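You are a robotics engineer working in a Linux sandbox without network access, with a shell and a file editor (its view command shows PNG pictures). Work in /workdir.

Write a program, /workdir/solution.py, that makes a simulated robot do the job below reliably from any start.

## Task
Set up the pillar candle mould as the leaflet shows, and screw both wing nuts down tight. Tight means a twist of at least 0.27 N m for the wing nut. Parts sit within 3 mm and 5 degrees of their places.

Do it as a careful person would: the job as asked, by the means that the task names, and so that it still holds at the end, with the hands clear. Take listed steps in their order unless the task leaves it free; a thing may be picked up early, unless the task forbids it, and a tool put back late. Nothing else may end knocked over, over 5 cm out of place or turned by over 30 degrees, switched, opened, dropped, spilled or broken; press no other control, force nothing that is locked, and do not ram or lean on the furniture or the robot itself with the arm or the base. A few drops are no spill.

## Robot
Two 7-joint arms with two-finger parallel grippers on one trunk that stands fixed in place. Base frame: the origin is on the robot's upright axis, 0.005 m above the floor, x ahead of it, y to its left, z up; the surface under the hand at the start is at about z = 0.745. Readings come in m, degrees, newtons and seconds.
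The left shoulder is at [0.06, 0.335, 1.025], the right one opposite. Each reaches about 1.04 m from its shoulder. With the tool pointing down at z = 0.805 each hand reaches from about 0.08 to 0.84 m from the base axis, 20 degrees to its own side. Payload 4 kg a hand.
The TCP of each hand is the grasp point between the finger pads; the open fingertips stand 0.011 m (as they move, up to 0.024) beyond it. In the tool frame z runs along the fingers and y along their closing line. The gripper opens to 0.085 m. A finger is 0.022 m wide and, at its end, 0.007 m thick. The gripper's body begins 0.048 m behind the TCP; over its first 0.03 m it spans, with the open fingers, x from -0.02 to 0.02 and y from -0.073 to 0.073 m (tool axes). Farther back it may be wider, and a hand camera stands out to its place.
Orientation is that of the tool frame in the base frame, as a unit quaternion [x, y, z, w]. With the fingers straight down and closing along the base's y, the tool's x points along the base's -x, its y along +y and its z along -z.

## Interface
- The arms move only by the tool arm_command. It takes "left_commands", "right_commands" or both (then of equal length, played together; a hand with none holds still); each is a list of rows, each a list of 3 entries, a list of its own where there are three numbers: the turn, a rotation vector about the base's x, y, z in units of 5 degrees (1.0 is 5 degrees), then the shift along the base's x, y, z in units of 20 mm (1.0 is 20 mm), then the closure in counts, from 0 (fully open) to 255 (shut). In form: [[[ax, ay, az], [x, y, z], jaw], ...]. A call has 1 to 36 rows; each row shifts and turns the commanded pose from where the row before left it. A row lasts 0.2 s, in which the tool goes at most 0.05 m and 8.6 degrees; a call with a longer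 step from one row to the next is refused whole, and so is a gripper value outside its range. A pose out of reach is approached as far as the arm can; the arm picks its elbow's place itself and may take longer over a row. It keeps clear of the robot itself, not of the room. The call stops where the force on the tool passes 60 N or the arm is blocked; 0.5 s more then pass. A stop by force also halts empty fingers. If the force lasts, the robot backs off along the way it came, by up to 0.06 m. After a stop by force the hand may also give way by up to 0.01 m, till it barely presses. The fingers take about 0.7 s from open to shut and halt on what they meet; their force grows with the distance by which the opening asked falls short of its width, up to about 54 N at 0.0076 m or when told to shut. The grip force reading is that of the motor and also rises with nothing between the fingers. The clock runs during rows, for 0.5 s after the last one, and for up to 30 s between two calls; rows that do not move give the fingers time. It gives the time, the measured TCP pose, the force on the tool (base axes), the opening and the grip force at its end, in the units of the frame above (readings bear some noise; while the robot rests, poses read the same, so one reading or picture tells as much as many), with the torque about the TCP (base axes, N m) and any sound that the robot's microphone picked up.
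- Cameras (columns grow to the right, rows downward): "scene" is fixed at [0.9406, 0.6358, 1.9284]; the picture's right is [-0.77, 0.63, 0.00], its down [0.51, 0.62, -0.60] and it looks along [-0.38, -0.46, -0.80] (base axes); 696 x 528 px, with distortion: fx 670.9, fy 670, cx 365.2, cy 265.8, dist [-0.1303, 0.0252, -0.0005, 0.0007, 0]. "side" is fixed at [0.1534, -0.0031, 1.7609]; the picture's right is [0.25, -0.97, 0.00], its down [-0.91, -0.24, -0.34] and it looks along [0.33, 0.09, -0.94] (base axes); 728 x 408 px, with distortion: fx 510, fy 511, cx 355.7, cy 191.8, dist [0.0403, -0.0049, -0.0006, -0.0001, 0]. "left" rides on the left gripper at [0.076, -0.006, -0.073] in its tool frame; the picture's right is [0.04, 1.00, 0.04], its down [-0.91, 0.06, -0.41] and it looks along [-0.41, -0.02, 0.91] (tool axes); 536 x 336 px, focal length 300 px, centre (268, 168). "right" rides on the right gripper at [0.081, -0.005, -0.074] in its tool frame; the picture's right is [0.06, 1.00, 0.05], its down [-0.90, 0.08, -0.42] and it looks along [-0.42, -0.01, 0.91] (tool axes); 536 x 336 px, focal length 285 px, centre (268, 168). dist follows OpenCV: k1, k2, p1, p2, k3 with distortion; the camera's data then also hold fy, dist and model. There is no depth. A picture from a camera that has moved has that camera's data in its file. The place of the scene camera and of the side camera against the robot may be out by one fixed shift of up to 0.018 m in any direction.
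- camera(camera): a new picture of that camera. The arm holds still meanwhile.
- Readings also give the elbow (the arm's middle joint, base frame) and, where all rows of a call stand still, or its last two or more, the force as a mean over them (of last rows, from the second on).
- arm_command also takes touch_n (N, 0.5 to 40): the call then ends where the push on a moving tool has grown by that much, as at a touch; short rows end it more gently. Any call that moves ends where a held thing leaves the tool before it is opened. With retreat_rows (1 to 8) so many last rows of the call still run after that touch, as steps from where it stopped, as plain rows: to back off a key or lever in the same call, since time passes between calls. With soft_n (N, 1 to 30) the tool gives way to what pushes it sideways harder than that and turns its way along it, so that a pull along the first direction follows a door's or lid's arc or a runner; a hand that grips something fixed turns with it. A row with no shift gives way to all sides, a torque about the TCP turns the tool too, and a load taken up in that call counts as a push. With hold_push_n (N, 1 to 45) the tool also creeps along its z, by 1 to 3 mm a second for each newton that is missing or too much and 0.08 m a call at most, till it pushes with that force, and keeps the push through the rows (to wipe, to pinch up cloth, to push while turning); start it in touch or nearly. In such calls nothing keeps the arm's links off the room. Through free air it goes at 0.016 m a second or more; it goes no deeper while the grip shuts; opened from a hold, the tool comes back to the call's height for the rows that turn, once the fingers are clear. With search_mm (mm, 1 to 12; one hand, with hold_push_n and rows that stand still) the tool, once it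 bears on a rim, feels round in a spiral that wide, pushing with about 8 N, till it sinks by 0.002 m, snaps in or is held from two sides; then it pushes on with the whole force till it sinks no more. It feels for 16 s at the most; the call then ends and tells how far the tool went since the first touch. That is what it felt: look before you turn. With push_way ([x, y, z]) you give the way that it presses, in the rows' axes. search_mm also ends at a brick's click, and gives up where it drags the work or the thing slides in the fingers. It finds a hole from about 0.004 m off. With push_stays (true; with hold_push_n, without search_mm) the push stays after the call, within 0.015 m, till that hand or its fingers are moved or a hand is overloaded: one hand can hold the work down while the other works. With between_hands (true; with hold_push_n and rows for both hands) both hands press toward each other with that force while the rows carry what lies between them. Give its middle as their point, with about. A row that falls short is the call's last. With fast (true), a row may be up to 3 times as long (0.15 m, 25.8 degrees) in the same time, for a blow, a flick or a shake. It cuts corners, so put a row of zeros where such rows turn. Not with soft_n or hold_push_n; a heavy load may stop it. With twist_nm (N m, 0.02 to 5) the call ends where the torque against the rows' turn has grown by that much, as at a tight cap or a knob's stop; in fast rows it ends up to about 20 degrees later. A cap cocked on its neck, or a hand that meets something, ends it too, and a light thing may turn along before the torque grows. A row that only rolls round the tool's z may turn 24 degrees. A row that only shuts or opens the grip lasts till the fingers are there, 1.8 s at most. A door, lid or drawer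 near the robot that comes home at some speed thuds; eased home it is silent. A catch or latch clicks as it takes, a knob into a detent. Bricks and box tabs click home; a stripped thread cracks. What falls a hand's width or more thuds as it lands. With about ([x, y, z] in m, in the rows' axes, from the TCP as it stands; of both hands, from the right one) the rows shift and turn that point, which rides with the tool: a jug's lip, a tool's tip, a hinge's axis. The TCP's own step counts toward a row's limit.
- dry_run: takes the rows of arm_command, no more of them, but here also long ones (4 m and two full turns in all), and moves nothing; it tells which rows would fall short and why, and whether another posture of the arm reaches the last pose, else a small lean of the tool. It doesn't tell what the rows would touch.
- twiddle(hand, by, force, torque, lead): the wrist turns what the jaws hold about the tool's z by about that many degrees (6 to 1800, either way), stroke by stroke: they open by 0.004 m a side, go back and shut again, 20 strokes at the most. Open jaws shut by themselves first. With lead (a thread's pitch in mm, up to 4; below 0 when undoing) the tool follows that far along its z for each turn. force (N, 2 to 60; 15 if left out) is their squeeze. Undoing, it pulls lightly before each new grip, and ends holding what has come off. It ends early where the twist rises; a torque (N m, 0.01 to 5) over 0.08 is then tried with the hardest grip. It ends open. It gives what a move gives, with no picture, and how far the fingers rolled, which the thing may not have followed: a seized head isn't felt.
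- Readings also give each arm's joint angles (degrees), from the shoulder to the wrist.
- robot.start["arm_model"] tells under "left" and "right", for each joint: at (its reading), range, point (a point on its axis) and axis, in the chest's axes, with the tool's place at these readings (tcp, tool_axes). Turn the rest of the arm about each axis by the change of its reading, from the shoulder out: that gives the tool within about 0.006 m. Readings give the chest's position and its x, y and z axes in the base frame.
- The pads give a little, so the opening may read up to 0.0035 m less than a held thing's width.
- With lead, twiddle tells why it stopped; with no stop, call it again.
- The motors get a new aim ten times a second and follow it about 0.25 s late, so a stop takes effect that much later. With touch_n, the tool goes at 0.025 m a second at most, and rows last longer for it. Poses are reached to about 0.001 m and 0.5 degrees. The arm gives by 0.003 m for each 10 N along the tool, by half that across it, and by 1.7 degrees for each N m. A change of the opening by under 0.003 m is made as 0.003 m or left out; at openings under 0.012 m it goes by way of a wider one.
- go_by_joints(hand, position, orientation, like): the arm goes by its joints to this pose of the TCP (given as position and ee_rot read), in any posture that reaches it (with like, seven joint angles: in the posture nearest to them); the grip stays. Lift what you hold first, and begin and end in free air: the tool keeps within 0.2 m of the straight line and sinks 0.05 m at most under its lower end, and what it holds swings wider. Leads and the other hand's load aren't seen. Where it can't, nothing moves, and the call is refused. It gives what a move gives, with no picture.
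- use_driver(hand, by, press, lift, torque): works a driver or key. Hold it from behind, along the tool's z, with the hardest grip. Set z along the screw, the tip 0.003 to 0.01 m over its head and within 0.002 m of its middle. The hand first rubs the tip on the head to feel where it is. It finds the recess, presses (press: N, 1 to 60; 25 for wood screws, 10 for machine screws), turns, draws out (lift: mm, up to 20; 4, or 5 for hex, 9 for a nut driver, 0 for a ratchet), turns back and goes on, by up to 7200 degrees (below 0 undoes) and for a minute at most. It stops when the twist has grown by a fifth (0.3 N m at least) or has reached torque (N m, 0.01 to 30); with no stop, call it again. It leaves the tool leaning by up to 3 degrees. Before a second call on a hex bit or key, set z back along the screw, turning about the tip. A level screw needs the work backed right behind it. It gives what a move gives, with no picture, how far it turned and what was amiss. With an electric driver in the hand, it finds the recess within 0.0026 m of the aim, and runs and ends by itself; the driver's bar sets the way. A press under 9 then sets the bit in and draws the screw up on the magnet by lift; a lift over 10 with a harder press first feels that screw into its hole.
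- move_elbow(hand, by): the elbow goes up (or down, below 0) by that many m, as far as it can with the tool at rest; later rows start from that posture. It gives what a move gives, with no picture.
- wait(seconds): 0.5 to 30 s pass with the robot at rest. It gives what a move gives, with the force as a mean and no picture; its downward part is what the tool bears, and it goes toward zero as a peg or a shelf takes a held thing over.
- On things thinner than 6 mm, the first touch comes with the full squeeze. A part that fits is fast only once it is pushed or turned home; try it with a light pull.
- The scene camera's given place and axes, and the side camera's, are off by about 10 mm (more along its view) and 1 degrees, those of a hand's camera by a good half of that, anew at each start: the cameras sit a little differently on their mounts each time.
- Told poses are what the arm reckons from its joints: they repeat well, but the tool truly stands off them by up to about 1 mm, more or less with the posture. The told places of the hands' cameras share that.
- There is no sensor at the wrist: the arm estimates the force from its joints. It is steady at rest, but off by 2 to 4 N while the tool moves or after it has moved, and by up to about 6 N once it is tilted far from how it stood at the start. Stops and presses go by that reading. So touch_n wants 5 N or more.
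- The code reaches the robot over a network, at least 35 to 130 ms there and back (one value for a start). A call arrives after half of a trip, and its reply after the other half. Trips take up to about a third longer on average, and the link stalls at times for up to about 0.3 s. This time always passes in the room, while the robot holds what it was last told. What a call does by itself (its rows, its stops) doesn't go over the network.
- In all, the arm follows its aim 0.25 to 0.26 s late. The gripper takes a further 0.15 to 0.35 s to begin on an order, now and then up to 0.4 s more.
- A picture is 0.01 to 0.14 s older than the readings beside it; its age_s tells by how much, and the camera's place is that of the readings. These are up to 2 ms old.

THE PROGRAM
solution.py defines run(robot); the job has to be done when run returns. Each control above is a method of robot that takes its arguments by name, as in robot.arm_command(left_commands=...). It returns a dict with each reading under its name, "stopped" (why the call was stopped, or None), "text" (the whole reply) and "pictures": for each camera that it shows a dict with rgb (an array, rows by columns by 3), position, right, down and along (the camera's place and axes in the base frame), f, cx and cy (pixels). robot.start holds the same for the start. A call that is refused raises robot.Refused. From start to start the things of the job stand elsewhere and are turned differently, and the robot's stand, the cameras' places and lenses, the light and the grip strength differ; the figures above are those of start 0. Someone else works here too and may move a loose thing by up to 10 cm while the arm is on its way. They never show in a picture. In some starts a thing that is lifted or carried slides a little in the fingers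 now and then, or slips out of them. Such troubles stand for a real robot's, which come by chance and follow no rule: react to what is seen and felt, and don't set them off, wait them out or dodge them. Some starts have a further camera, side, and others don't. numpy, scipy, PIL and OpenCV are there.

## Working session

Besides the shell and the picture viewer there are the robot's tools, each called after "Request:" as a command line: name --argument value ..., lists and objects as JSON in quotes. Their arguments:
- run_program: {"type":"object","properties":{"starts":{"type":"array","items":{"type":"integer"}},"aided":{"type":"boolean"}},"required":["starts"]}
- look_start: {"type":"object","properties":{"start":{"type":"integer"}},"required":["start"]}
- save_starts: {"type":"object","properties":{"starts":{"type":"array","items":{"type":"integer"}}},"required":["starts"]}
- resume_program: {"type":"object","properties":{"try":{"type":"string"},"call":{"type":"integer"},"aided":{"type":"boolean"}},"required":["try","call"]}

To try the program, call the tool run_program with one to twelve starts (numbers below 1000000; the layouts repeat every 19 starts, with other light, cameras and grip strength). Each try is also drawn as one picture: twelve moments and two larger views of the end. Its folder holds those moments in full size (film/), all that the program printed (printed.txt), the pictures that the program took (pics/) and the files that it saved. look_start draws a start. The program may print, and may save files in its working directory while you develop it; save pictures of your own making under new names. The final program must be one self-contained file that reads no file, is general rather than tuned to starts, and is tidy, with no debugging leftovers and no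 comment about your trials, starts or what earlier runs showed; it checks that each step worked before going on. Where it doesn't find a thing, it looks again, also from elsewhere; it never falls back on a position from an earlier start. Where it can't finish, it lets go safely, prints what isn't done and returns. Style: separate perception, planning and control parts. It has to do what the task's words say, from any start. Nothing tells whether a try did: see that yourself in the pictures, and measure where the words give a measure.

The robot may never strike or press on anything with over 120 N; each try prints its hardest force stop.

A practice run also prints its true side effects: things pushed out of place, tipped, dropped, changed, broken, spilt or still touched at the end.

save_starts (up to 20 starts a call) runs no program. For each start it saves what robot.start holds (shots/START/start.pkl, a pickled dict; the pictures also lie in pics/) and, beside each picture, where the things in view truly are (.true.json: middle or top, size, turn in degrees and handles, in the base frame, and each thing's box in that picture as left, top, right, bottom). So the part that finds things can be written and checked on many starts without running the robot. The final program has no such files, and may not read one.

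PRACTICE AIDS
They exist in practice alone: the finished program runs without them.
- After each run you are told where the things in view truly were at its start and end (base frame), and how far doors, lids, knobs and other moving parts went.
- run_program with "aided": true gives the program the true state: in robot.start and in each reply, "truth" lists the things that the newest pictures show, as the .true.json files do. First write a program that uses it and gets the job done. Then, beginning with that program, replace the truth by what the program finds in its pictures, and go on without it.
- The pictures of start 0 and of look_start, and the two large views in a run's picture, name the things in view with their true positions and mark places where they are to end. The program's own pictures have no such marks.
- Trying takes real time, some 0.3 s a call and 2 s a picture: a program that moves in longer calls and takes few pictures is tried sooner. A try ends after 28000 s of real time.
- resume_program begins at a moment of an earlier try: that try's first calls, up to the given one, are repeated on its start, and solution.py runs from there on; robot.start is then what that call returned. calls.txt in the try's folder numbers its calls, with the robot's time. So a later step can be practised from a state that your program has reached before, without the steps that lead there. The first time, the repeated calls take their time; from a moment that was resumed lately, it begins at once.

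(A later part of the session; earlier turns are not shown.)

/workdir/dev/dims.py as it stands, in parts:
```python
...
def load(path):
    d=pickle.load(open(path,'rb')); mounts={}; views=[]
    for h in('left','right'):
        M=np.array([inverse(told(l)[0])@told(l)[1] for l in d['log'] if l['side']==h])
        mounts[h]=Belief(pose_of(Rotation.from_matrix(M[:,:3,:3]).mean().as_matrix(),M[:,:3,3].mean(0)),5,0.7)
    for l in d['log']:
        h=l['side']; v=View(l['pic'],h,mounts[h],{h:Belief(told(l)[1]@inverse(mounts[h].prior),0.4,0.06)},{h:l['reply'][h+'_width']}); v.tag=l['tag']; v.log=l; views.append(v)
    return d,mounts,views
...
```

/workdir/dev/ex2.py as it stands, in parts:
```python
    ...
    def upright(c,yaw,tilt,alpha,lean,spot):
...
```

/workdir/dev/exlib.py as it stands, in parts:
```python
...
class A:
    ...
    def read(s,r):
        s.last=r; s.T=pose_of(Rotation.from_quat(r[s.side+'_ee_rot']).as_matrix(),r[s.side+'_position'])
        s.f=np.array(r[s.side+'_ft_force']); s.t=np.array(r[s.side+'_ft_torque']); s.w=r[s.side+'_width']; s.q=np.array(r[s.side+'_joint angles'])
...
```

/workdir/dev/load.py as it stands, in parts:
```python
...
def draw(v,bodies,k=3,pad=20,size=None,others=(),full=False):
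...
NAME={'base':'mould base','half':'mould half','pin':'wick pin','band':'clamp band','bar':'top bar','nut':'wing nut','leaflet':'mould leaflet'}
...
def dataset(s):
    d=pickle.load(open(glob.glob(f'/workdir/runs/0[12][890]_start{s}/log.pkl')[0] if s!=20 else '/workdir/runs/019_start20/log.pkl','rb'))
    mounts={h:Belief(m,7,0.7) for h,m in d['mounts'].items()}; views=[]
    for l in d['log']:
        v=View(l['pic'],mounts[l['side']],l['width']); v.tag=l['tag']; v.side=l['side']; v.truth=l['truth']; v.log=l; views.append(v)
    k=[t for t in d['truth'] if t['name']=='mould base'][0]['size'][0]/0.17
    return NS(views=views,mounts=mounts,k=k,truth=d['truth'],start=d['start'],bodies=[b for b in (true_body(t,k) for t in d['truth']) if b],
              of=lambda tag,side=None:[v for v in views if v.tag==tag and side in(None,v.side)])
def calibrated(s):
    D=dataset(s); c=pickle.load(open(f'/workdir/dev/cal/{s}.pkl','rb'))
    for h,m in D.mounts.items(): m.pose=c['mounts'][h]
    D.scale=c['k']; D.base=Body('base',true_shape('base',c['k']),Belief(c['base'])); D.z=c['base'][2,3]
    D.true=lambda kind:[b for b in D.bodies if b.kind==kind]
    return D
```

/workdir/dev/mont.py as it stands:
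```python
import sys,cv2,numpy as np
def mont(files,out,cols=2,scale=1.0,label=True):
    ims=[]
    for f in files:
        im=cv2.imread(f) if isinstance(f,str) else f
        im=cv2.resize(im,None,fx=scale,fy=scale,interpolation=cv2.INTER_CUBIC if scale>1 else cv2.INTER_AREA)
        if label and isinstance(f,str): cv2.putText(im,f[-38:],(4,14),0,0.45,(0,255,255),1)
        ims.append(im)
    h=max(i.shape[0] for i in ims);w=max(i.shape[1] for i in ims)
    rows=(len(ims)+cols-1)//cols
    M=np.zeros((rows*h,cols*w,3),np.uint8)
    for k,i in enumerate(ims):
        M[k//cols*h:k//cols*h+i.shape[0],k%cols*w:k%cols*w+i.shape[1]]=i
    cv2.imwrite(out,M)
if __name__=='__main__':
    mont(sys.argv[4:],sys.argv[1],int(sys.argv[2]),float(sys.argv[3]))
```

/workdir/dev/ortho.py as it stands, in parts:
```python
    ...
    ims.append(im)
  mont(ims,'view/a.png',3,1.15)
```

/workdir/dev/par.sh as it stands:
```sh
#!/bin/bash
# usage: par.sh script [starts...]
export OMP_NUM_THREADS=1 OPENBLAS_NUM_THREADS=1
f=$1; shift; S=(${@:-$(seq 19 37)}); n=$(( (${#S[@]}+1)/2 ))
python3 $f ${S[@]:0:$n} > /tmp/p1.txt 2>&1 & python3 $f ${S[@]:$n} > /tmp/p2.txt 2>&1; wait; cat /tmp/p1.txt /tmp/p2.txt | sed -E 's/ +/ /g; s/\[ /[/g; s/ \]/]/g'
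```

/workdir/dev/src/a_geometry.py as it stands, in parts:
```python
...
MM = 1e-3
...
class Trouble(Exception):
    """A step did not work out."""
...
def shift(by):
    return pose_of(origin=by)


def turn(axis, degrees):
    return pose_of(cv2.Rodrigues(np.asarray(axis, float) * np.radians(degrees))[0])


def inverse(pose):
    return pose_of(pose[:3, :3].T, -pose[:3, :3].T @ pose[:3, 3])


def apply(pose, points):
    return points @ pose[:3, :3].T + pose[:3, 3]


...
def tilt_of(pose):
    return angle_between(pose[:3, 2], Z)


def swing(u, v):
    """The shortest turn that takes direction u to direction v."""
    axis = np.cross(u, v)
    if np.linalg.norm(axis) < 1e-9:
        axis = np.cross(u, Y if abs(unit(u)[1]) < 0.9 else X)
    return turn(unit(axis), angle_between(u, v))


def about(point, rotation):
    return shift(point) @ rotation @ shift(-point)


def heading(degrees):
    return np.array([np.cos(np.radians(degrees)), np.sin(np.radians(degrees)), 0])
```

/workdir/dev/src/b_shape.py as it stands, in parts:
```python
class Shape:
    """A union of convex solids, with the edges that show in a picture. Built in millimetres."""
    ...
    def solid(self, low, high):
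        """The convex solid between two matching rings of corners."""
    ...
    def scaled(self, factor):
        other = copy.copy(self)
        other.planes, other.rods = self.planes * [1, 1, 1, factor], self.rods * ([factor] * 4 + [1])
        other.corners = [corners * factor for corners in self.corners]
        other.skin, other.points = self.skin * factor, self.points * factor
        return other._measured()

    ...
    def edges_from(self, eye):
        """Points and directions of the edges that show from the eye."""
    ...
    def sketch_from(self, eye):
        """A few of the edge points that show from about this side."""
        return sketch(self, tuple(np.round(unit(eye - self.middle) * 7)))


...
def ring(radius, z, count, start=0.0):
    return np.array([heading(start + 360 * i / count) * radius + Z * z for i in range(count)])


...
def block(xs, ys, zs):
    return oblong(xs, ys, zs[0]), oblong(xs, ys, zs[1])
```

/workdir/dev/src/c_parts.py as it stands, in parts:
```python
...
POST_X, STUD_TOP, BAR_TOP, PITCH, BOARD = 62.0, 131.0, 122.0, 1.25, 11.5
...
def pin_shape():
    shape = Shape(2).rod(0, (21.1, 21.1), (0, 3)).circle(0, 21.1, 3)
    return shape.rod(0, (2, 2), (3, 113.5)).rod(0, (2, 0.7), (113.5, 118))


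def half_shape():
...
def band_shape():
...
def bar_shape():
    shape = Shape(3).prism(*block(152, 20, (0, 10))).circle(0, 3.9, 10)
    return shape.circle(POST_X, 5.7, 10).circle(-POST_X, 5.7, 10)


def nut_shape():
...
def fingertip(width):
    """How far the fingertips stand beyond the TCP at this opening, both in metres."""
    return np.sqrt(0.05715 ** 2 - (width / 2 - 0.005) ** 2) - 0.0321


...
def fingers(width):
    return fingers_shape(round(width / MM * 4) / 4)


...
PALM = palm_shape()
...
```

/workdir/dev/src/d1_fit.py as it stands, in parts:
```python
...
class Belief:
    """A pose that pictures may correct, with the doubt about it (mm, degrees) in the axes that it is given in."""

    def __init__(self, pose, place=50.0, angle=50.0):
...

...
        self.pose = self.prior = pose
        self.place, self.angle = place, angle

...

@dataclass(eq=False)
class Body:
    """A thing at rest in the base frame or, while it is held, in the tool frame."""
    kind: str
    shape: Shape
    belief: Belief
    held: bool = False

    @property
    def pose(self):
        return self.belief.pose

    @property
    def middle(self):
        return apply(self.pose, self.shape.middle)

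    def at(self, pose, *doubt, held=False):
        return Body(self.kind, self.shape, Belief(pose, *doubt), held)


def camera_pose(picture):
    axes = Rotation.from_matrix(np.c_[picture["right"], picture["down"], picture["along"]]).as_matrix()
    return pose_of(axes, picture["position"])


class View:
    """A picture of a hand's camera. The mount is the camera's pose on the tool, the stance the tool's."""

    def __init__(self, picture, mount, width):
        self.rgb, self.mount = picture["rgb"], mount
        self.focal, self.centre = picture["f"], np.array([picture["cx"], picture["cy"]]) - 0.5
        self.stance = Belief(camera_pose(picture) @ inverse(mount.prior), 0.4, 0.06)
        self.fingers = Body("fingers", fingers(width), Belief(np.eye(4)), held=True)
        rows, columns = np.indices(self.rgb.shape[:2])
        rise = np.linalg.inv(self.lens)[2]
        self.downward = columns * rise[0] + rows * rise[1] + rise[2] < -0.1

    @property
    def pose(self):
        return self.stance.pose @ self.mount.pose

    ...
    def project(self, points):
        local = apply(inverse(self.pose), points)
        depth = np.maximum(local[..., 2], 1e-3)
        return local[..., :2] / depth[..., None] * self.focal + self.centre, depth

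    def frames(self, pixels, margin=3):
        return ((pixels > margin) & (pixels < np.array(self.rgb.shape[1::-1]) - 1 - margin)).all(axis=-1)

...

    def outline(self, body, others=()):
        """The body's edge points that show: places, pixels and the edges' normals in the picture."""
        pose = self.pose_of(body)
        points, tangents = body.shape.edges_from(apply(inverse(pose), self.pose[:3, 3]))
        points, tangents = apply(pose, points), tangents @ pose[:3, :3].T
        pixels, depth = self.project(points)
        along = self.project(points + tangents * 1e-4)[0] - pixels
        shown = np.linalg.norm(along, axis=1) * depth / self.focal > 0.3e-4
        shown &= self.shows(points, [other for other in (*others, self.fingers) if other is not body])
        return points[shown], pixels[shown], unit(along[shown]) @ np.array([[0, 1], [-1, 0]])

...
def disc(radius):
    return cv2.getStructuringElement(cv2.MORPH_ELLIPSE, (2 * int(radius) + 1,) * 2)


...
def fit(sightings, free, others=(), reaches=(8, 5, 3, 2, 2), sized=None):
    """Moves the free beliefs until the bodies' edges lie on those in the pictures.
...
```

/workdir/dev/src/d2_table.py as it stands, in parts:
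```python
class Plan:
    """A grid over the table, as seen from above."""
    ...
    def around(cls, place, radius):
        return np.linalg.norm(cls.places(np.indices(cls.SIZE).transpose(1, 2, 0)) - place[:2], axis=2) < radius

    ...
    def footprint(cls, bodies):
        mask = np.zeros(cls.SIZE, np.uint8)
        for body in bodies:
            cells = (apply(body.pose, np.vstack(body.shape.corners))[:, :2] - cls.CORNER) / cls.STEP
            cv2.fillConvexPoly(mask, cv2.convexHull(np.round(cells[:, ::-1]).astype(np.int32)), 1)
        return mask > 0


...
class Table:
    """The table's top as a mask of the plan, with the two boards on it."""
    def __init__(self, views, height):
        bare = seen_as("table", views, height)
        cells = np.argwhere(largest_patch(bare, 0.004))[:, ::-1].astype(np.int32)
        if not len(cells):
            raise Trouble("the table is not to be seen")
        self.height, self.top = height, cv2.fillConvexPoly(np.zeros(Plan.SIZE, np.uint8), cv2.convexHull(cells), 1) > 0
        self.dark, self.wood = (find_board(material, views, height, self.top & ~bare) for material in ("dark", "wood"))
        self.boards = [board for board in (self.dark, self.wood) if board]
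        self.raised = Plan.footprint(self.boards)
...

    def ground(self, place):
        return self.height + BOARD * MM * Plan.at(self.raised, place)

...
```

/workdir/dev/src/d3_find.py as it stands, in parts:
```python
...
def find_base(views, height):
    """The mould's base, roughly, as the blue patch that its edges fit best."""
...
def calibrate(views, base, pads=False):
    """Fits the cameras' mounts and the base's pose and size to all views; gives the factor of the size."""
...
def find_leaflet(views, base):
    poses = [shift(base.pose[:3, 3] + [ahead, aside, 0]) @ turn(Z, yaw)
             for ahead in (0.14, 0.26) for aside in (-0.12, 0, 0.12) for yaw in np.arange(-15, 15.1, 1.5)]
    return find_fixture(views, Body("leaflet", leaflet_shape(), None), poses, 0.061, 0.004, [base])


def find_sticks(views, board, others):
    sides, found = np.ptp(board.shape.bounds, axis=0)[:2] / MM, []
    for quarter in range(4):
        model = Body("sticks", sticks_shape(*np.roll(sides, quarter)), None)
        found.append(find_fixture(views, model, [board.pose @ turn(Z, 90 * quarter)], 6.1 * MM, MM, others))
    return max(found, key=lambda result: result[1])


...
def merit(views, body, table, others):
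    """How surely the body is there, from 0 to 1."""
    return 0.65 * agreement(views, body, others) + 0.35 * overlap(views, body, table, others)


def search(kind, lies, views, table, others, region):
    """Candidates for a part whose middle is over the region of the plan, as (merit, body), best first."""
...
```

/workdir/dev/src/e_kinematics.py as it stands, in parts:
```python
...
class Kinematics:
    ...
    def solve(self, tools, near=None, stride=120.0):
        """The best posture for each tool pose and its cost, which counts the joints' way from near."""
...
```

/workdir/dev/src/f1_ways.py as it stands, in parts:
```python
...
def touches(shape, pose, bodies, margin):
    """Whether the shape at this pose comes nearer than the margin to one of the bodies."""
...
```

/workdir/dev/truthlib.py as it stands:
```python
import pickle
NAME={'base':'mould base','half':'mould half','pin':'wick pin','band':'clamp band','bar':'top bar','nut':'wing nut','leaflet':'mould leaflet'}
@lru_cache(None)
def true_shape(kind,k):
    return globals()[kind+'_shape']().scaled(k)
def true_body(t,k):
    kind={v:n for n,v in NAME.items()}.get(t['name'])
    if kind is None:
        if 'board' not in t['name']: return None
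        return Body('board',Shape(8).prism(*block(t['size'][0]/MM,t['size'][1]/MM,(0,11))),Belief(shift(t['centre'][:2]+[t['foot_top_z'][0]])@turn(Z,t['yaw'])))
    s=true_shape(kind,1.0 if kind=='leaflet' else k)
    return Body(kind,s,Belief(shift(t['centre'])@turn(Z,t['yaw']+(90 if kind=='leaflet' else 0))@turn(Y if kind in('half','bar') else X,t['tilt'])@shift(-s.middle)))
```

```bash
cd /workdir && python3 - <<'E'
import re
p='dev/src/c_parts.py'; s=open(p).read()
i=s.index('@dataclass\nclass Hold:')
s=s[:i]+'''@dataclass
class Hold:
    """Two opposite faces to grip: the point between them, the closing line and their distance (mm).

    The fingertips reach past the point by one of the depths, best first, and stand aside by one of the offsets.
    """
    point: tuple
    closing: np.ndarray
    width: float
    depths: tuple
    offsets: tuple = ()
    cost: float = 0.0


@dataclass(eq=False)
class Kind:
    """One kind of part.

    lies are the attitudes in which it rests and seats its places on the base; entry leads from a seat to
    just outside it. Let go with a tilt of up to slack degrees about its x, it still falls upright.
    """
    name: str
    scale: float
    shape: Shape
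    lies: list
    holds: list
    seats: list
    entry: np.ndarray
    symmetries: list
    squeeze: float = 10 * MM
    slack: float = 0.0
    screwed: bool = False

    def resting(self, attitude):
        """The pose in this attitude with the middle over the origin and the lowest point on its level."""
        middle, skin = apply(attitude, self.shape.middle), apply(attitude, self.shape.skin)
        return shift(-np.r_[middle[:2], skin[:, 2].min()]) @ attitude

    def levelled(self, pose):
        """The pose, set upright if it nearly is."""
        pose = min((pose @ same for same in self.symmetries), key=lambda other: round(tilt_of(other)))
        if tilt_of(pose) > np.degrees(2 * MM / self.shape.radius):
            return pose
        return about(apply(pose, self.shape.middle), swing(pose[:3, 2], Z)) @ pose

    def body(self, pose, *doubt):
        return Body(self.name, self.shape, Belief(pose, *doubt))


def make_kit(scale):
    """The kinds of parts by name, in the order of the leaflet."""
    def kind(name, shape, lies, holds, seats, entry, turns, **traits):
        shape, mm = shape.scaled(scale), scale * MM
        seats = [turn(Z, yaw) @ shift([x * mm, 0, z * mm]) for x, z, yaw in seats]
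        symmetries = [np.eye(4)] + [about(shape.middle * Z, rotation) for rotation in turns]
        return name, Kind(name, scale, shape, [np.eye(4)] + lies, holds, seats, entry * mm, symmetries, **traits)

    any_side = [turn(axis, 180) for axis in (X, Y, Z)]
    pin_holds = [Hold((0, 0, z), heading(way), 4, (14, 7, 3), cost=cost)
                 for z, cost in ((92, 0), (65, 2), (40, 3)) for way in range(0, 180, 30)]
    half_holds = [Hold((12.5, 0, 80), Y, 50, (14, 8, 2)), Hold((12.5, 0, 50), Y, 50, (8, 2), cost=2),
                  Hold((14, 0, 20), Y, 50, (14,), cost=3),
                  *(Hold((11, y, 75), X, 22, (12, 6), cost=4) for y in (-21.5, 21.5))]
    band_holds = [Hold((0, 0, 11), Y, 57.2, (2, -2), (8,)), Hold((0, 0, 11), X, 51.2, (2, -2), (8,), cost=0.5),
                  *(Hold((0, y, 11), Y, 3, (2, -2), cost=6) for y in (-27.1, 27.1))]
    bar_holds = [*(Hold((x, 0, 5), Y, 20, (3.8, 2), cost=abs(x) / 12) for x in (0, 12, -12, 24, -24, 37, -37)),
                 Hold((0, 0, 5), Z, 10, (3, 0, -4), cost=3)]
    nut_holds = [Hold((0, 0, 16), X, 39, (10, 3.5, 2.5, 1.7, 1), (4, 6)),
                 *(Hold((0, 0, 16), heading(roll), 38.6, (abs(roll) / 4.5 + 3.2,), (4,), cost=2)
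                   for roll in (-18, -9, 9, 18)),
                 *(Hold((0, 0, 10), turn(X, lean)[:3, 2], 20, (6, 3), cost=8) for lean in (-45, -24, 0, 24, 45)),
                 Hold((0, 0, 6), Y, 15.5, (3,), cost=5)]
    return dict([
        kind("pin", pin_shape(), [turn(X, 100)], pin_holds, [(0, 8, 0)], Z * 19,
             [turn(Z, yaw) for yaw in range(30, 360, 30)]),
        kind("half", half_shape(), [turn(Y, -90), turn(Y, 93), turn(X, 90), turn(X, -90), turn(X, 180)], half_holds,
             [(0.35, 12, 0), (0.35, 12, 180)], Z * 15 + X * 3.5, []),
        kind("band", band_shape(), [turn(X, 90), turn(Y, 90)], band_holds, [(0, 56.8, 0)], Z * 62, any_side,
             squeeze=5 * MM),
        kind("bar", bar_shape(), [turn(X, 90)], bar_holds, [(0, 112, 0)], Z * 26, any_side, slack=50),
        kind("nut", nut_shape(), [turn(X, 114), turn(X, 96), turn(X, 138), turn(X, 88) @ turn(Z, 18),
                                  turn(X, 88) @ turn(Z, -18)], nut_holds,
             [(POST_X, BAR_TOP, 0), (POST_X, BAR_TOP, 180)], Z * 16, [turn(Z, 180)], slack=26, screwed=True)])


'''
open(p,'w').write(s)

p='dev/src/d1_fit.py'; s=open(p).read()
s=s.replace('''    def __init__(self, pose, place=50.0, angle=50.0):
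        self.pose = self.prior = pose
''','''    def __init__(self, pose, place=50.0, angle=50.0):
        self.renew(pose, place, angle)

    def renew(self, pose, place, angle):
        self.pose = self.prior = pose
''')
s=s.replace("def outline(self, body, others=(), sparse=False):","def outline(self, body, others=()):")
s=s.replace('''        eye = apply(inverse(pose), self.pose[:3, 3])
        points, tangents = body.shape.sketch_from(eye) if sparse else body.shape.edges_from(eye)
''','''        points, tangents = body.shape.edges_from(apply(inverse(pose), self.pose[:3, 3]))
''')
open(p,'w').write(s)

p='dev/src/d2_table.py'; s=open(p).read()
s=s.replace('''        self.raised = Plan.footprint(self.boards)
''','''        self.raised = Plan.footprint(self.boards)
        self.bare = cv2.morphologyEx(bare.astype(np.uint8), cv2.MORPH_CLOSE, disc(4)) > 0
        self.left_end = Plan.places(np.argwhere(self.top & Plan.around(np.array([0.5, 0.5]), 0.3)))[:, 1].max()
''')
open(p,'w').write(s)
E
cat > dev/src/f2_grasps.py <<'E'
GAP = 5 * MM


@dataclass
class Grasp:
    """The tool's pose in the part's frame, the part's width there and how far back the fingers are clear of it."""
    tool: np.ndarray
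    width: float
    standoff: float

    @property
    def opening(self):
        return self.width + 2 * GAP


class Grasps:
    """All grasps of one kind of part, as arrays. Those with the same attitude differ only by a few millimetres."""

    def __init__(self, kind):
        mm, rows = kind.scale * MM, []
        for attitude, (hold, side, angle) in enumerate(itertools.product(kind.holds, (1, -1), np.arange(0, 360, 7.5))):
            frame = shift(np.array(hold.point) * mm) @ turn(hold.closing, angle) @ swing(Y, side * hold.closing)
            tip = fingertip(hold.width * mm)
            for rank, depth in enumerate(hold.depths):
                for offset in (0, *hold.offsets, *np.negative(hold.offsets)):
                    rows.append((frame @ shift([offset * MM, 0, depth * mm - tip]), hold.width * mm,
                                 hold.cost + rank + abs(offset) / 8, attitude))
        self.kind = kind
        self.tools, self.widths, self.costs, self.attitudes = map(np.array, zip(*rows))

    def __getitem__(self, index):
        tool, width = self.tools[index], self.widths[index]
        nearest = apply(inverse(tool), self.kind.shape.skin)[:, 2].min()
        return Grasp(tool, width, min(fingertip(width) - nearest + 12 * MM, 0.06))

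    def above(self, pose, level):
        """Which grasps of the part at this pose keep the hand over the level."""
        up, height = np.split(pose[2] @ self.tools, [3], axis=1)
        tips = (height[:, 0] + up[:, 2] * fingertip(self.widths) - abs(up[:, 0]) * 11 * MM
                - abs(up[:, 1]) * self.widths / 2)
        palm = (height + up @ np.vstack(PALM.corners).T).min(axis=1)
        return (tips > level - 0.5 * MM) & (palm > level + 5 * MM)


grasps_of = lru_cache(maxsize=None)(Grasps)


class Stop:
    """A pose in which a part is picked up or let go, with the cost of each grasp there for each arm.

    Let go, the part comes to rest at the stop called then, or in the seat with the given number.
    """

    def __init__(self, kind, pose, arms, bodies, seat=None, toll=0.0):
        self.grasps, self.pose, self.bodies, self.seat, self.toll = grasps_of(kind), pose, bodies, seat, toll
        self.then, self.checked = self, set()
        grasps = self.grasps
        lean = np.degrees(np.arccos(np.clip(-grasps.tools[:, :3, 2] @ pose[2, :3], -1, 1)))
        if seat is None:
            fitting = (lean < 80) & grasps.above(pose, apply(pose, kind.shape.skin)[:, 2].min())
            costs, lift = (lean / 35) ** 2, 0.03
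        else:
            fitting = (lean < 1) & (grasps.costs == 0) if kind.screwed else lean < 25
            costs, lift = (lean / 10) ** 2, kind.entry[2]
        self.costs = np.full((len(arms), len(lean)), np.inf, np.float32)
        if fitting.any():
            _, first, back = np.unique(grasps.attitudes[fitting], return_index=True, return_inverse=True)
            tools = pose @ grasps.tools[fitting][first]
            for row, arm in zip(self.costs, arms):
                comfort = arm.kinematics.solve(np.r_[tools, shift(Z * lift) @ tools])[1].reshape(2, -1).mean(axis=0)
                row[fitting] = (costs + grasps.costs / 2)[fitting] + comfort[back]

    def check(self, index):
        """Adds what the things around make this grasp cost; tells whether that had been done before."""
        if index in self.checked:
            return True
        self.checked.add(index)
        grasp, part = self.grasps[index], self.grasps.kind.body(self.pose)
        tool = self.pose @ grasp.tool
        way = [tool @ shift(-Z * back) for back in np.linspace(0, grasp.standoff, 4)]
        grounds = [body for body in self.bodies if body.kind in GROUNDS]
        things = [body for body in self.bodies if body.kind not in GROUNDS]

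        def crowded(bodies, margin):
            return (touches(fingers(grasp.width), tool, bodies, margin)
                    or any(touches(fingers(grasp.opening), pose, bodies, margin) for pose in way))

        if any(touches(PALM, pose, self.bodies, 5 * MM) for pose in way[::3]):
            self.costs[:, self.grasps.attitudes == self.grasps.attitudes[index]] += 2
            self.costs[:, index] = np.inf
        elif (crowded(things, 0.6 * MM) or crowded(grounds, -0.6 * MM) or touches(PALM, tool, [part], 3 * MM)
              or any(touches(fingers(grasp.opening), pose, [part], 2 * MM) for pose in way)):
            self.costs[:, index] = np.inf
        else:
            self.costs[:, index] += (2 * crowded(things, 3 * MM) + crowded(things, 7 * MM)
                                     + touches(PALM, tool, things, 0.02))
        return False


@dataclass
class Transfer:
    """One move of a part: by which arm, with which grasp, and to which stop."""
    arm: object
    grasp: Grasp
    target: Stop


def best_transfer(source, target, arms):
    """The cheapest transfer between two stops and its cost, which is infinite if there is none."""
    while True:
        costs = source.costs + target.costs
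        arm, index = np.unravel_index(costs.argmin(), costs.shape)
        if np.isinf(costs[arm, index]) or (source.check(index) and target.check(index)):
            return Transfer(arms[arm], source.grasps[index], target), costs[arm, index] + target.toll


def first_transfer(source, targets, arms):
    """The first of the cheapest chain of transfers from the source into a seat, by an A* search."""
    def expand(stop, spent, first):
        for target in targets:
            bound = spent + (stop.costs + target.costs).min() + target.toll + rest[target.then]
            heapq.heappush(queue, (bound, next(order), spent, stop, target, first))

    finish = np.min([target.costs for target in targets if target.seat is not None], axis=0)
    rest = {stop: 0 if stop.seat is not None else min((stop.costs + finish).min(), finish.min() + 15)
            for stop in targets}
    queue, order, reached = [], itertools.count(), set()
    expand(source, 0, None)
    while queue and np.isfinite(queue[0][0]):
        bound, _, spent, stop, target, first = heapq.heappop(queue)
        if target.then in reached:
            continue
        transfer, cost = best_transfer(stop, target, arms)
        if spent + cost + rest[target.then] > bound + 0.01:
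            heapq.heappush(queue, (spent + cost + rest[target.then], next(order), spent, stop, target, first))
        elif target.seat is not None:
            return first or transfer
        else:
            reached.add(target.then)
            expand(target.then, spent + cost, first or transfer)
    return None


def free_spots(scene, part):
    """A few level places with room for the part, near it and around the mould, and the room at each."""
    table = scene.table
    taken = Plan.footprint([body for body in scene.things(part) if body.kind != "board"])
    inner = ndimage.distance_transform_edt(table.top) * Plan.STEP > 0.04
    room = sum(ndimage.distance_transform_edt(level & inner & ~taken)
               for level in (table.raised, table.bare & ~table.raised)) * Plan.STEP
    places = Plan.places(np.argwhere(room > part.shape.radius + 0.018)[::7])
    room = np.minimum(Plan.at(room, places), part.shape.radius + 0.05)
    anchors = [part.middle, *(part.middle + ring(0.1, 0, 3)), *(scene.base.middle + ring(0.18, 0, 6)[1:])]
    chosen = {(np.linalg.norm(places - anchor[:2], axis=1) - 2 * room).argmin() for anchor in anchors if len(places)}
    return [(np.r_[places[i], table.ground(places[i])], room[i] - part.shape.radius) for i in sorted(chosen)]


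def resting_stops(scene, part, arms, bodies):
    """The stops at which the part may be put down on its way, to be turned over or gripped anew."""
    kind, stops = scene.kit[part.kind], []
    for (place, room), yaw, lie in itertools.product(free_spots(scene, part), range(0, 360, 30), kind.lies[:2]):
        frame, rest = shift(place) @ turn(Z, yaw), kind.resting(lie)
        toll = 8 + 6 * np.linalg.norm(place - part.middle) - 60 * room
        stop = Stop(kind, frame @ rest, arms, bodies, toll=toll)
        stops.append(stop)
        for share in (0.55, 1) if kind.slack and lie is kind.lies[0] else ():
            tilted = frame @ kind.resting(turn(X, share * kind.slack))
            stops.append(Stop(kind, tilted, arms, bodies, toll=toll + 1.5 * share ** 2))
            stops[-1].then = stop
    return stops


def plan_transfer(scene, part, arms, bodies, failed=()):
    """The next transfer that brings the part toward a free seat. Tool poses like the failed ones are shunned."""
    kind = scene.kit[part.kind]
    turns = [turn(Z, yaw) for yaw in range(0, 360, 30)] if kind.screwed else kind.symmetries
    seats = [Stop(kind, scene.base.pose @ kind.seats[seat] @ same, arms, bodies, seat)
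             for seat in scene.free_seats(kind) for same in turns]
    source = Stop(kind, part.pose, arms, bodies)
    for tool in failed:
        off = inverse(tool) @ part.pose @ source.grasps.tools - np.eye(4)
        source.costs += 5 * (abs(off[:, :3]) < [0.15, 0.15, 0.15, 0.012]).all(axis=(1, 2))
    return (first_transfer(source, seats, arms)
            or first_transfer(source, seats + resting_stops(scene, part, arms, bodies), arms))


E
cat > dev/src/d4_scene.py <<'E'
TABLE_HEIGHT, TALLEST = 0.745, 0.145
GROUNDS = ("table", "board")
SURE = 0.6


def barrier(kind, xs, ys, zs):
    """A plain block in the base frame, given in metres."""
    return Body(kind, Shape(1e4).solid(*block(*np.array([xs, ys, zs]) / MM)), Belief(np.eye(4)))


def refit(views, body, others, reaches=(14, 7, 4, 3, 2, 2)):
    fit([(view, body) for view in views], [body.belief], others, reaches)
    return body


class Scene:
    """What is known of the table and the things on it. Mounted parts, by kind and seat, ride with the base."""

    def __init__(self, survey):
        self.survey, self.base = survey, find_base(survey, TABLE_HEIGHT)
        if not self.base:
            raise Trouble("the mould's base is not to be seen")
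        self.scale, self.loose, self.mounted, self.sticks = 1.0, [], {}, []
        self.measure([], pads=False)

    def measure(self, close_ups, pads):
        """Calibrates the cameras on the base and then finds the furniture."""
        self.scale *= calibrate(self.survey + close_ups, self.base, pads)
        self.kit, self.table = make_kit(self.scale), Table(self.survey, self.base.pose[2, 3])
        self.leaflet = find_leaflet(self.survey, self.base)[0]

    def mould(self):
        return [self.base, *self.mounted.values()]

    def things(self, but=None):
        things = [*self.mould(), self.leaflet, *self.sticks, *self.loose]
        return [body for body in things if body is not but]

    def obstacles(self, but=None, headroom=0.0):
        """All that a hand must keep clear of. The table's left end, with a shelf beyond it, counts as a wall."""
        return [barrier("table", (-1, 2), (-2, 2), (0, self.table.height + headroom)), *self.table.boards,
                barrier("wall", (-1, 2), (self.table.left_end + 0.03, 2), (0, 3)), *self.things(but)]

    def free_seats(self, kind):
        return [seat for seat in range(len(kind.seats)) if (kind.name, seat) not in self.mounted]

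    def loose_of(self, kind):
        return [part for part in self.loose if part.kind == kind.name]

    def missing(self, kind):
        return len(self.free_seats(kind)) > len(self.loose_of(kind))

    def _best(self, kind, views, others, region, enough):
        found = []
        for lie in kind.lies:
            found += search(kind, [lie], views, self.table, others, region)
            found.sort(key=lambda result: -result[0])
            if found and found[0][0] > enough:
                break
        return found

    def take_stock(self, views, region, least):
        """Adds the missing parts that the views show over this region of the plan with at least this merit."""
        region = region & self.table.top & ~Plan.footprint([self.leaflet])
        for kind in map(self.kit.get, ("band", "bar", "half", "pin", "nut")):
            if kind.screwed and self.table.wood and not self.sticks:
                self.sticks = [find_sticks(self.survey, self.table.wood, self.things())[0]]
            while self.missing(kind):
                found = self._best(kind, views, self.things(), region, SURE)
                if not found or found[0][0] < least:
                    break
                self.loose.append(kind.body(kind.levelled(found[0][1].pose)))

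    def relocate(self, part, views):
        """The loose part as close views show it at or near its place, with its merit."""
        def rated(pose, *reaches):
            body = refit(views, kind.body(pose, 15, 15), others, *reaches)
            return merit(views, body, self.table, others), body

        kind, others = self.kit[part.kind], self.things(part)
        for board in self.table.boards + self.sticks:
            board.belief.renew(board.pose, (2, 2, 0.1), (0.02, 0.02, 0.4))
            refit(views, board, self.things())
        found = [rated(part.pose)]
        if found[0][0] < SURE + 0.1:
            found += [result for result in self._best(kind, views, others, Plan.around(part.middle, 0.014), SURE + 0.1)
                      if np.linalg.norm(result[1].middle - part.middle) < 0.02]
            pose = max(found, key=lambda result: result[0])[1].pose
            found += [rated(pose @ about(kind.shape.middle, turn(axis, np.degrees(way / kind.shape.radius))),
                            (7, 5, 3, 2, 2)) for axis in (X, Y, Z) for way in (-5 * MM, 5 * MM)]
        best, body = max(found, key=lambda result: result[0])
        return best, kind.body(kind.levelled(body.pose))


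E
cat > /tmp/t5.py <<'E'
exec(open('/workdir/dev/load.py').read())
for s in map(int,sys.argv[1:]):
    D=dataset(s); t0=time.time(); sc=Scene(D.of('survey')); B=D.of('base'); 
    sc.measure(B,False); sc.measure(B,True); tb=[b for b in D.bodies if b.kind=='base'][0]
    txt=f'{s} {time.time()-t0:.0f}s base {(sc.base.middle-tb.middle)/MM} k {sc.scale/D.k:.3f} left {sc.table.left_end:.2f}'; t0=time.time()
    sc.take_stock(sc.survey,sc.table.top,0.57); txt+=f' | survey {len(sc.loose)} {time.time()-t0:.0f}s'; t0=time.time()
    for h,b in (('left',sc.table.dark),('right',sc.table.wood)): sc.take_stock(D.of('board',h),Plan.around(b.middle,0.25),0.5)
    txt+=f' boards {len(sc.loose)} {time.time()-t0:.0f}s'
    for i,p in enumerate(sc.loose):
        V=D.of(p.kind); V=min([V[j:j+2] for j in range(0,len(V),2)],key=lambda W:sum(np.linalg.norm(v.project(p.middle)[0][1]-138)+100*v.project(p.middle)[1]+1000*(~v.frames(v.project(p.middle)[0])) for v in W))
        t0=time.time(); m,b=sc.relocate(p,V); sc.loose[i]=b
        t=min([t for v in V for t in v.truth if t['name']==NAME[p.kind]],key=lambda t:np.linalg.norm(t['centre']-b.middle))
        txt+=f" | {p.kind} {m:.2f} e{np.linalg.norm(b.middle-t['centre'])/MM:.1f} t{tilt_of(b.pose):.0f}/{t['tilt']} {time.time()-t0:.0f}s"
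    print(txt.replace('0.','.'),flush=True)
    sc.survey=[]; pickle.dump(sc,open(f'/tmp/scene{s}.pkl','wb'))
E
time dev/par.sh /tmp/t5.py
```

```text
19 7s base [-.85 .29 -1.56] k 1.003 left .59 | survey 7 10s boards 7 0s | band .77 e.4 t0/0 0s | bar .90 e.8 t0/0 0s | half .67 e.9 t0/0 2s | half .52 e1.1 t0/0 1s | pin .84 e.4 t0/0 0s | nut .73 e.3 t97/97 0s | nut .73 e1.2 t122/122 0s
20 8s base [-.24 -.05 -.8] k .995 left .53 | survey 7 9s boards 7 0s | band .77 e.7 t0/0 0s | bar .83 e.3 t0/0 1s | half .65 e1.1 t0/0 4s | half .68 e1.0 t0/0 1s | pin .81 e.4 t0/0 0s | nut .63 e.5 t114/114 1s | nut .76 e.9 t115/114 0s
21 6s base [-.14 -.01 -.91] k .994 left .76 | survey 7 10s boards 7 0s | band .72 e1.1 t0/0 0s | bar .86 e1.4 t2/0 0s | half .79 e.5 t0/0 0s | half .73 e.7 t0/0 0s | pin .88 e.5 t0/0 0s | nut .51 e.8 t111/114 3s | nut .52 e.9 t113/114 3s
22 7s base [.05 -.46 -.02] k .997 left .50 | survey 7 21s boards 7 0s | band .66 e.6 t0/0 1s | bar .84 e.8 t0/0 0s | half .71 e1.1 t0/0 0s | half .58 e1.1 t0/0 2s | pin .81 e1.7 t0/0 0s | nut .78 e.9 t116/114 0s | nut .57 e.7 t129/129 3s
23 7s base [.3 .39 -.41] k .998 left .61 | survey 7 10s boards 7 0s | band .81 e.4 t0/0 0s | bar .87 e.8 t7/7 0s | half .68 e1.2 t0/0 1s | half .76 e.8 t0/0 0s | pin .80 e.8 t0/0 0s | nut .58 e.6 t114/114 2s | nut .74 e.2 t93/93 0s
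24 8s base [.29 .45 -.51] k .997 left .74 | survey 7 9s boards 7 0s | band .71 e.3 t0/0 0s | bar .85 e1.2 t0/0 0s | half .64 e.3 t0/0 2s | half .75 e.9 t0/0 0s | pin .82 e.6 t0/0 0s | nut .80 e1.6 t114/114 0s | nut .69 e.5 t114/114 2s
25 8s base [.23 -.08 -1.15] k .997 left .66 | survey 7 11s boards 7 0s | band .69 e1.1 t0/0 1s | bar .81 e1.0 t2/0 0s | half .81 e.3 t0/0 0s | half .78 e.4 t0/0 0s | pin .87 e1.0 t0/0 0s | nut .68 e.9 t97/97 3s | nut .55 e.7 t142/142 3s
26 7s base [.58 -.25 .24] k .994 left .56 | survey 7 14s boards 7 0s | band .42 e2.0 t0/0 1s | bar .81 e1.3 t9/0 0s | half .69 e1.8 t0/0 1s | half .81 e1.2 t90/90 0s | pin .86 e1.6 t0/0 0s | nut .71 e1.5 t87/86 0s | nut .54 e1.3 t88/88 2s
27 7s base [.72 -1.1 -.1] k 1.002 left .49 | survey 7 11s boards 7 0s | band .61 e1.6 t0/0 1s | bar .86 e1.5 t0/0 0s | half .81 e1.2 t0/0 0s | half .76 e1.1 t0/0 0s | pin .82 e1.2 t0/0 0s | nut .70 e1.6 t113/114 0s | nut .64 e1.0 t114/114 2s
28 8s base [.36 -.62 .06] k 1.000 left .73 | survey 7 9s boards 7 0s | band .68 e.8 t0/0 2s | bar .80 e.2 t2/0 0s | half .77 e1.2 t0/0 0s | half .67 e.6 t0/0 1s | pin .83 e1.3 t0/0 0s | nut .53 e.7 t113/114 2s | nut .72 e1.0 t112/114 0s
29 7s base [.53 .1 -.59] k .999 left .55 | survey 7 15s boards 7 0s | band .72 e1.0 t0/0 0s | bar .88 e.7 t6/6 0s | half .61 e1.0 t0/0 2s | half .56 e1.0 t0/0 1s | pin .85 e.9 t0/0 0s | nut .77 e1.2 t114/114 0s | nut .65 e.7 t140/140 1s
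30 7s base [-.19 -.17 -1.03] k .999 left .48 | survey 6 17s boards 7 1s | band .70 e1.3 t0/0 0s | bar .87 e1.1 t5/6 0s | half .70 e1.2 t0/0 0s | pin .86 e.9 t0/0 1s | nut .58 e.4 t114/114 2s | nut .07 e6.9 t89/97 1s | half .55 e1.2 t0/0 1s
31 7s base [-.93 1.22 .08] k .997 left .56 | survey 7 9s boards 7 0s | band .79 e1.4 t0/0 0s | bar .88 e1.6 t5/6 0s | half .72 e.7 t0/0 0s | half .78 e.8 t0/0 0s | pin .86 e1.8 t0/0 0s | nut .74 e1.3 t98/97 0s | nut .63 e1.3 t114/114 2s
32 7s base [.48 .05 -.35] k .996 left .48 | survey 6 28s boards 7 1s | band .76 e.5 t0/0 0s | bar .82 e1.0 t2/0 0s | half .60 e1.2 t0/0 1s | pin .84 e.4 t0/0 0s | nut .68 e.6 t114/114 1s | nut .62 e.6 t114/114 2s | half .69 e.4 t0/0 2s
33 7s base [-.35 .12 -1.01] k .998 left .69 | survey 7 10s boards 7 0s | band .70 e.9 t0/0 1s | bar .91 e1.0 t4/0 0s | half .73 e.5 t0/0 0s | half .65 e.6 t0/0 1s | pin .87 e1.0 t0/0 0s | nut .78 e.3 t115/114 0s | nut .68 e1.1 t98/97 2s
34 7s base [.52 -.15 -.98] k 1.001 left .58 | survey 7 19s boards 7 0s | band .71 e.5 t0/0 0s | bar .82 e.7 t0/0 0s | half .56 e1.0 t0/0 1s | half .56 e.6 t0/0 2s | pin .75 e.7 t0/0 0s | nut .57 e.7 t112/114 2s | nut .68 e1.0 t119/119 1s
35 7s base [.35 -.01 -.41] k .997 left .52 | survey 7 9s boards 7 0s | band .72 e.5 t0/0 0s | bar .84 e1.1 t0/0 0s | half .71 e1.2 t0/0 0s | half .62 e1.1 t0/0 2s | pin .85 e1.1 t0/0 0s | nut .76 e.4 t114/114 0s | nut .82 e.3 t115/114 0s
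36 8s base [-.82 -.15 -.78] k .995 left .56 | survey 7 10s boards 7 0s | band .74 e1.0 t0/0 0s | bar .88 e.7 t2/0 0s | half .80 e.7 t0/0 0s | half .65 e1.3 t0/0 2s | pin .83 e.5 t0/0 0s | nut .58 e1.1 t0/0 3s | nut .66 e1.0 t95/96 2s
37 8s base [.32 .93 -.21] k .997 left .61 | survey 7 20s boards 7 0s | band .71 e.8 t14/14 0s | bar .83 e.9 t2/0 0s | half .75 e1.2 t0/0 0s | half .58 e1.1 t0/0 2s | pin .83 e.6 t0/0 0s | nut .70 e1.1 t114/114 2s | nut .62 e.7 t88/88 1s
real	4m14.459s
user	7m39.559s
sys	0m1.431s
```

```bash
cd /workdir && cat > /tmp/t7.py <<'E'
exec(open('/workdir/dev/load.py').read())
ims=[]
for s,i in ((23,1),(26,0),(26,1),(33,1),(37,1),(19,0),(19,1),(22,1)):
    D=calibrated(s); sc=pickle.load(open(f'/tmp/scene{s}.pkl','rb')); p=[b for b in sc.loose if b.kind=='nut'][i]
    V=sorted(D.of('nut'),key=lambda v:v.project(p.middle)[1]+10*(~v.frames(v.project(p.middle)[0])))[:2]
    sk=apply(p.pose,p.shape.skin); print(s,'low',(sk[:,2].min()-sc.table.height)/MM,'tips',(apply(p.pose,np.array([[19.5,0,16],[-19.5,0,16]])*MM*sc.scale)[:,2]-sc.table.height)/MM,'roll',np.degrees(np.arcsin(p.pose[2,0])),'tilt',tilt_of(p.pose))
    for v in V:
        im=cv2.resize(draw(v,[p],size=240,pad=45),(240,240)); cv2.putText(im,f'{s}',(2,14),0,.5,(255,0,255),2); ims.append(im)
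mont(ims,'view/a.png',4)
E
python3 /tmp/t7.py
```

```text
23 low -0.2749337427789822 tips [ 1.59 13.08] roll -16.759054207092337 tilt 92.93227705118571
26 low -0.651550617657648 tips [ 1.25 15.19] roll -22.02428745626893 tilt 86.75649758036576
26 low -0.026661206276368254 tips [15.36  1.63] roll 21.685460077211804 tilt 88.0938874239164
33 low -1.1007186101477107 tips [5.14 5.54] roll -0.573886145823361 tilt 97.6015891859136
37 low 0.10183781755324084 tips [ 1.88 15.43] roll -21.591321478997703 tilt 87.63805280622509
19 low 12.027059785014949 tips [18.32 17.86] roll 0.7026433911428798 tilt 97.496052593563
19 low 9.430504869102574 tips [13.53 16.77] roll -4.995664799906836 tilt 122.39837171183059
22 low 6.155506569737845 tips [17.07 10.28] roll 10.632638519349165 tilt 129.1888873268262
```

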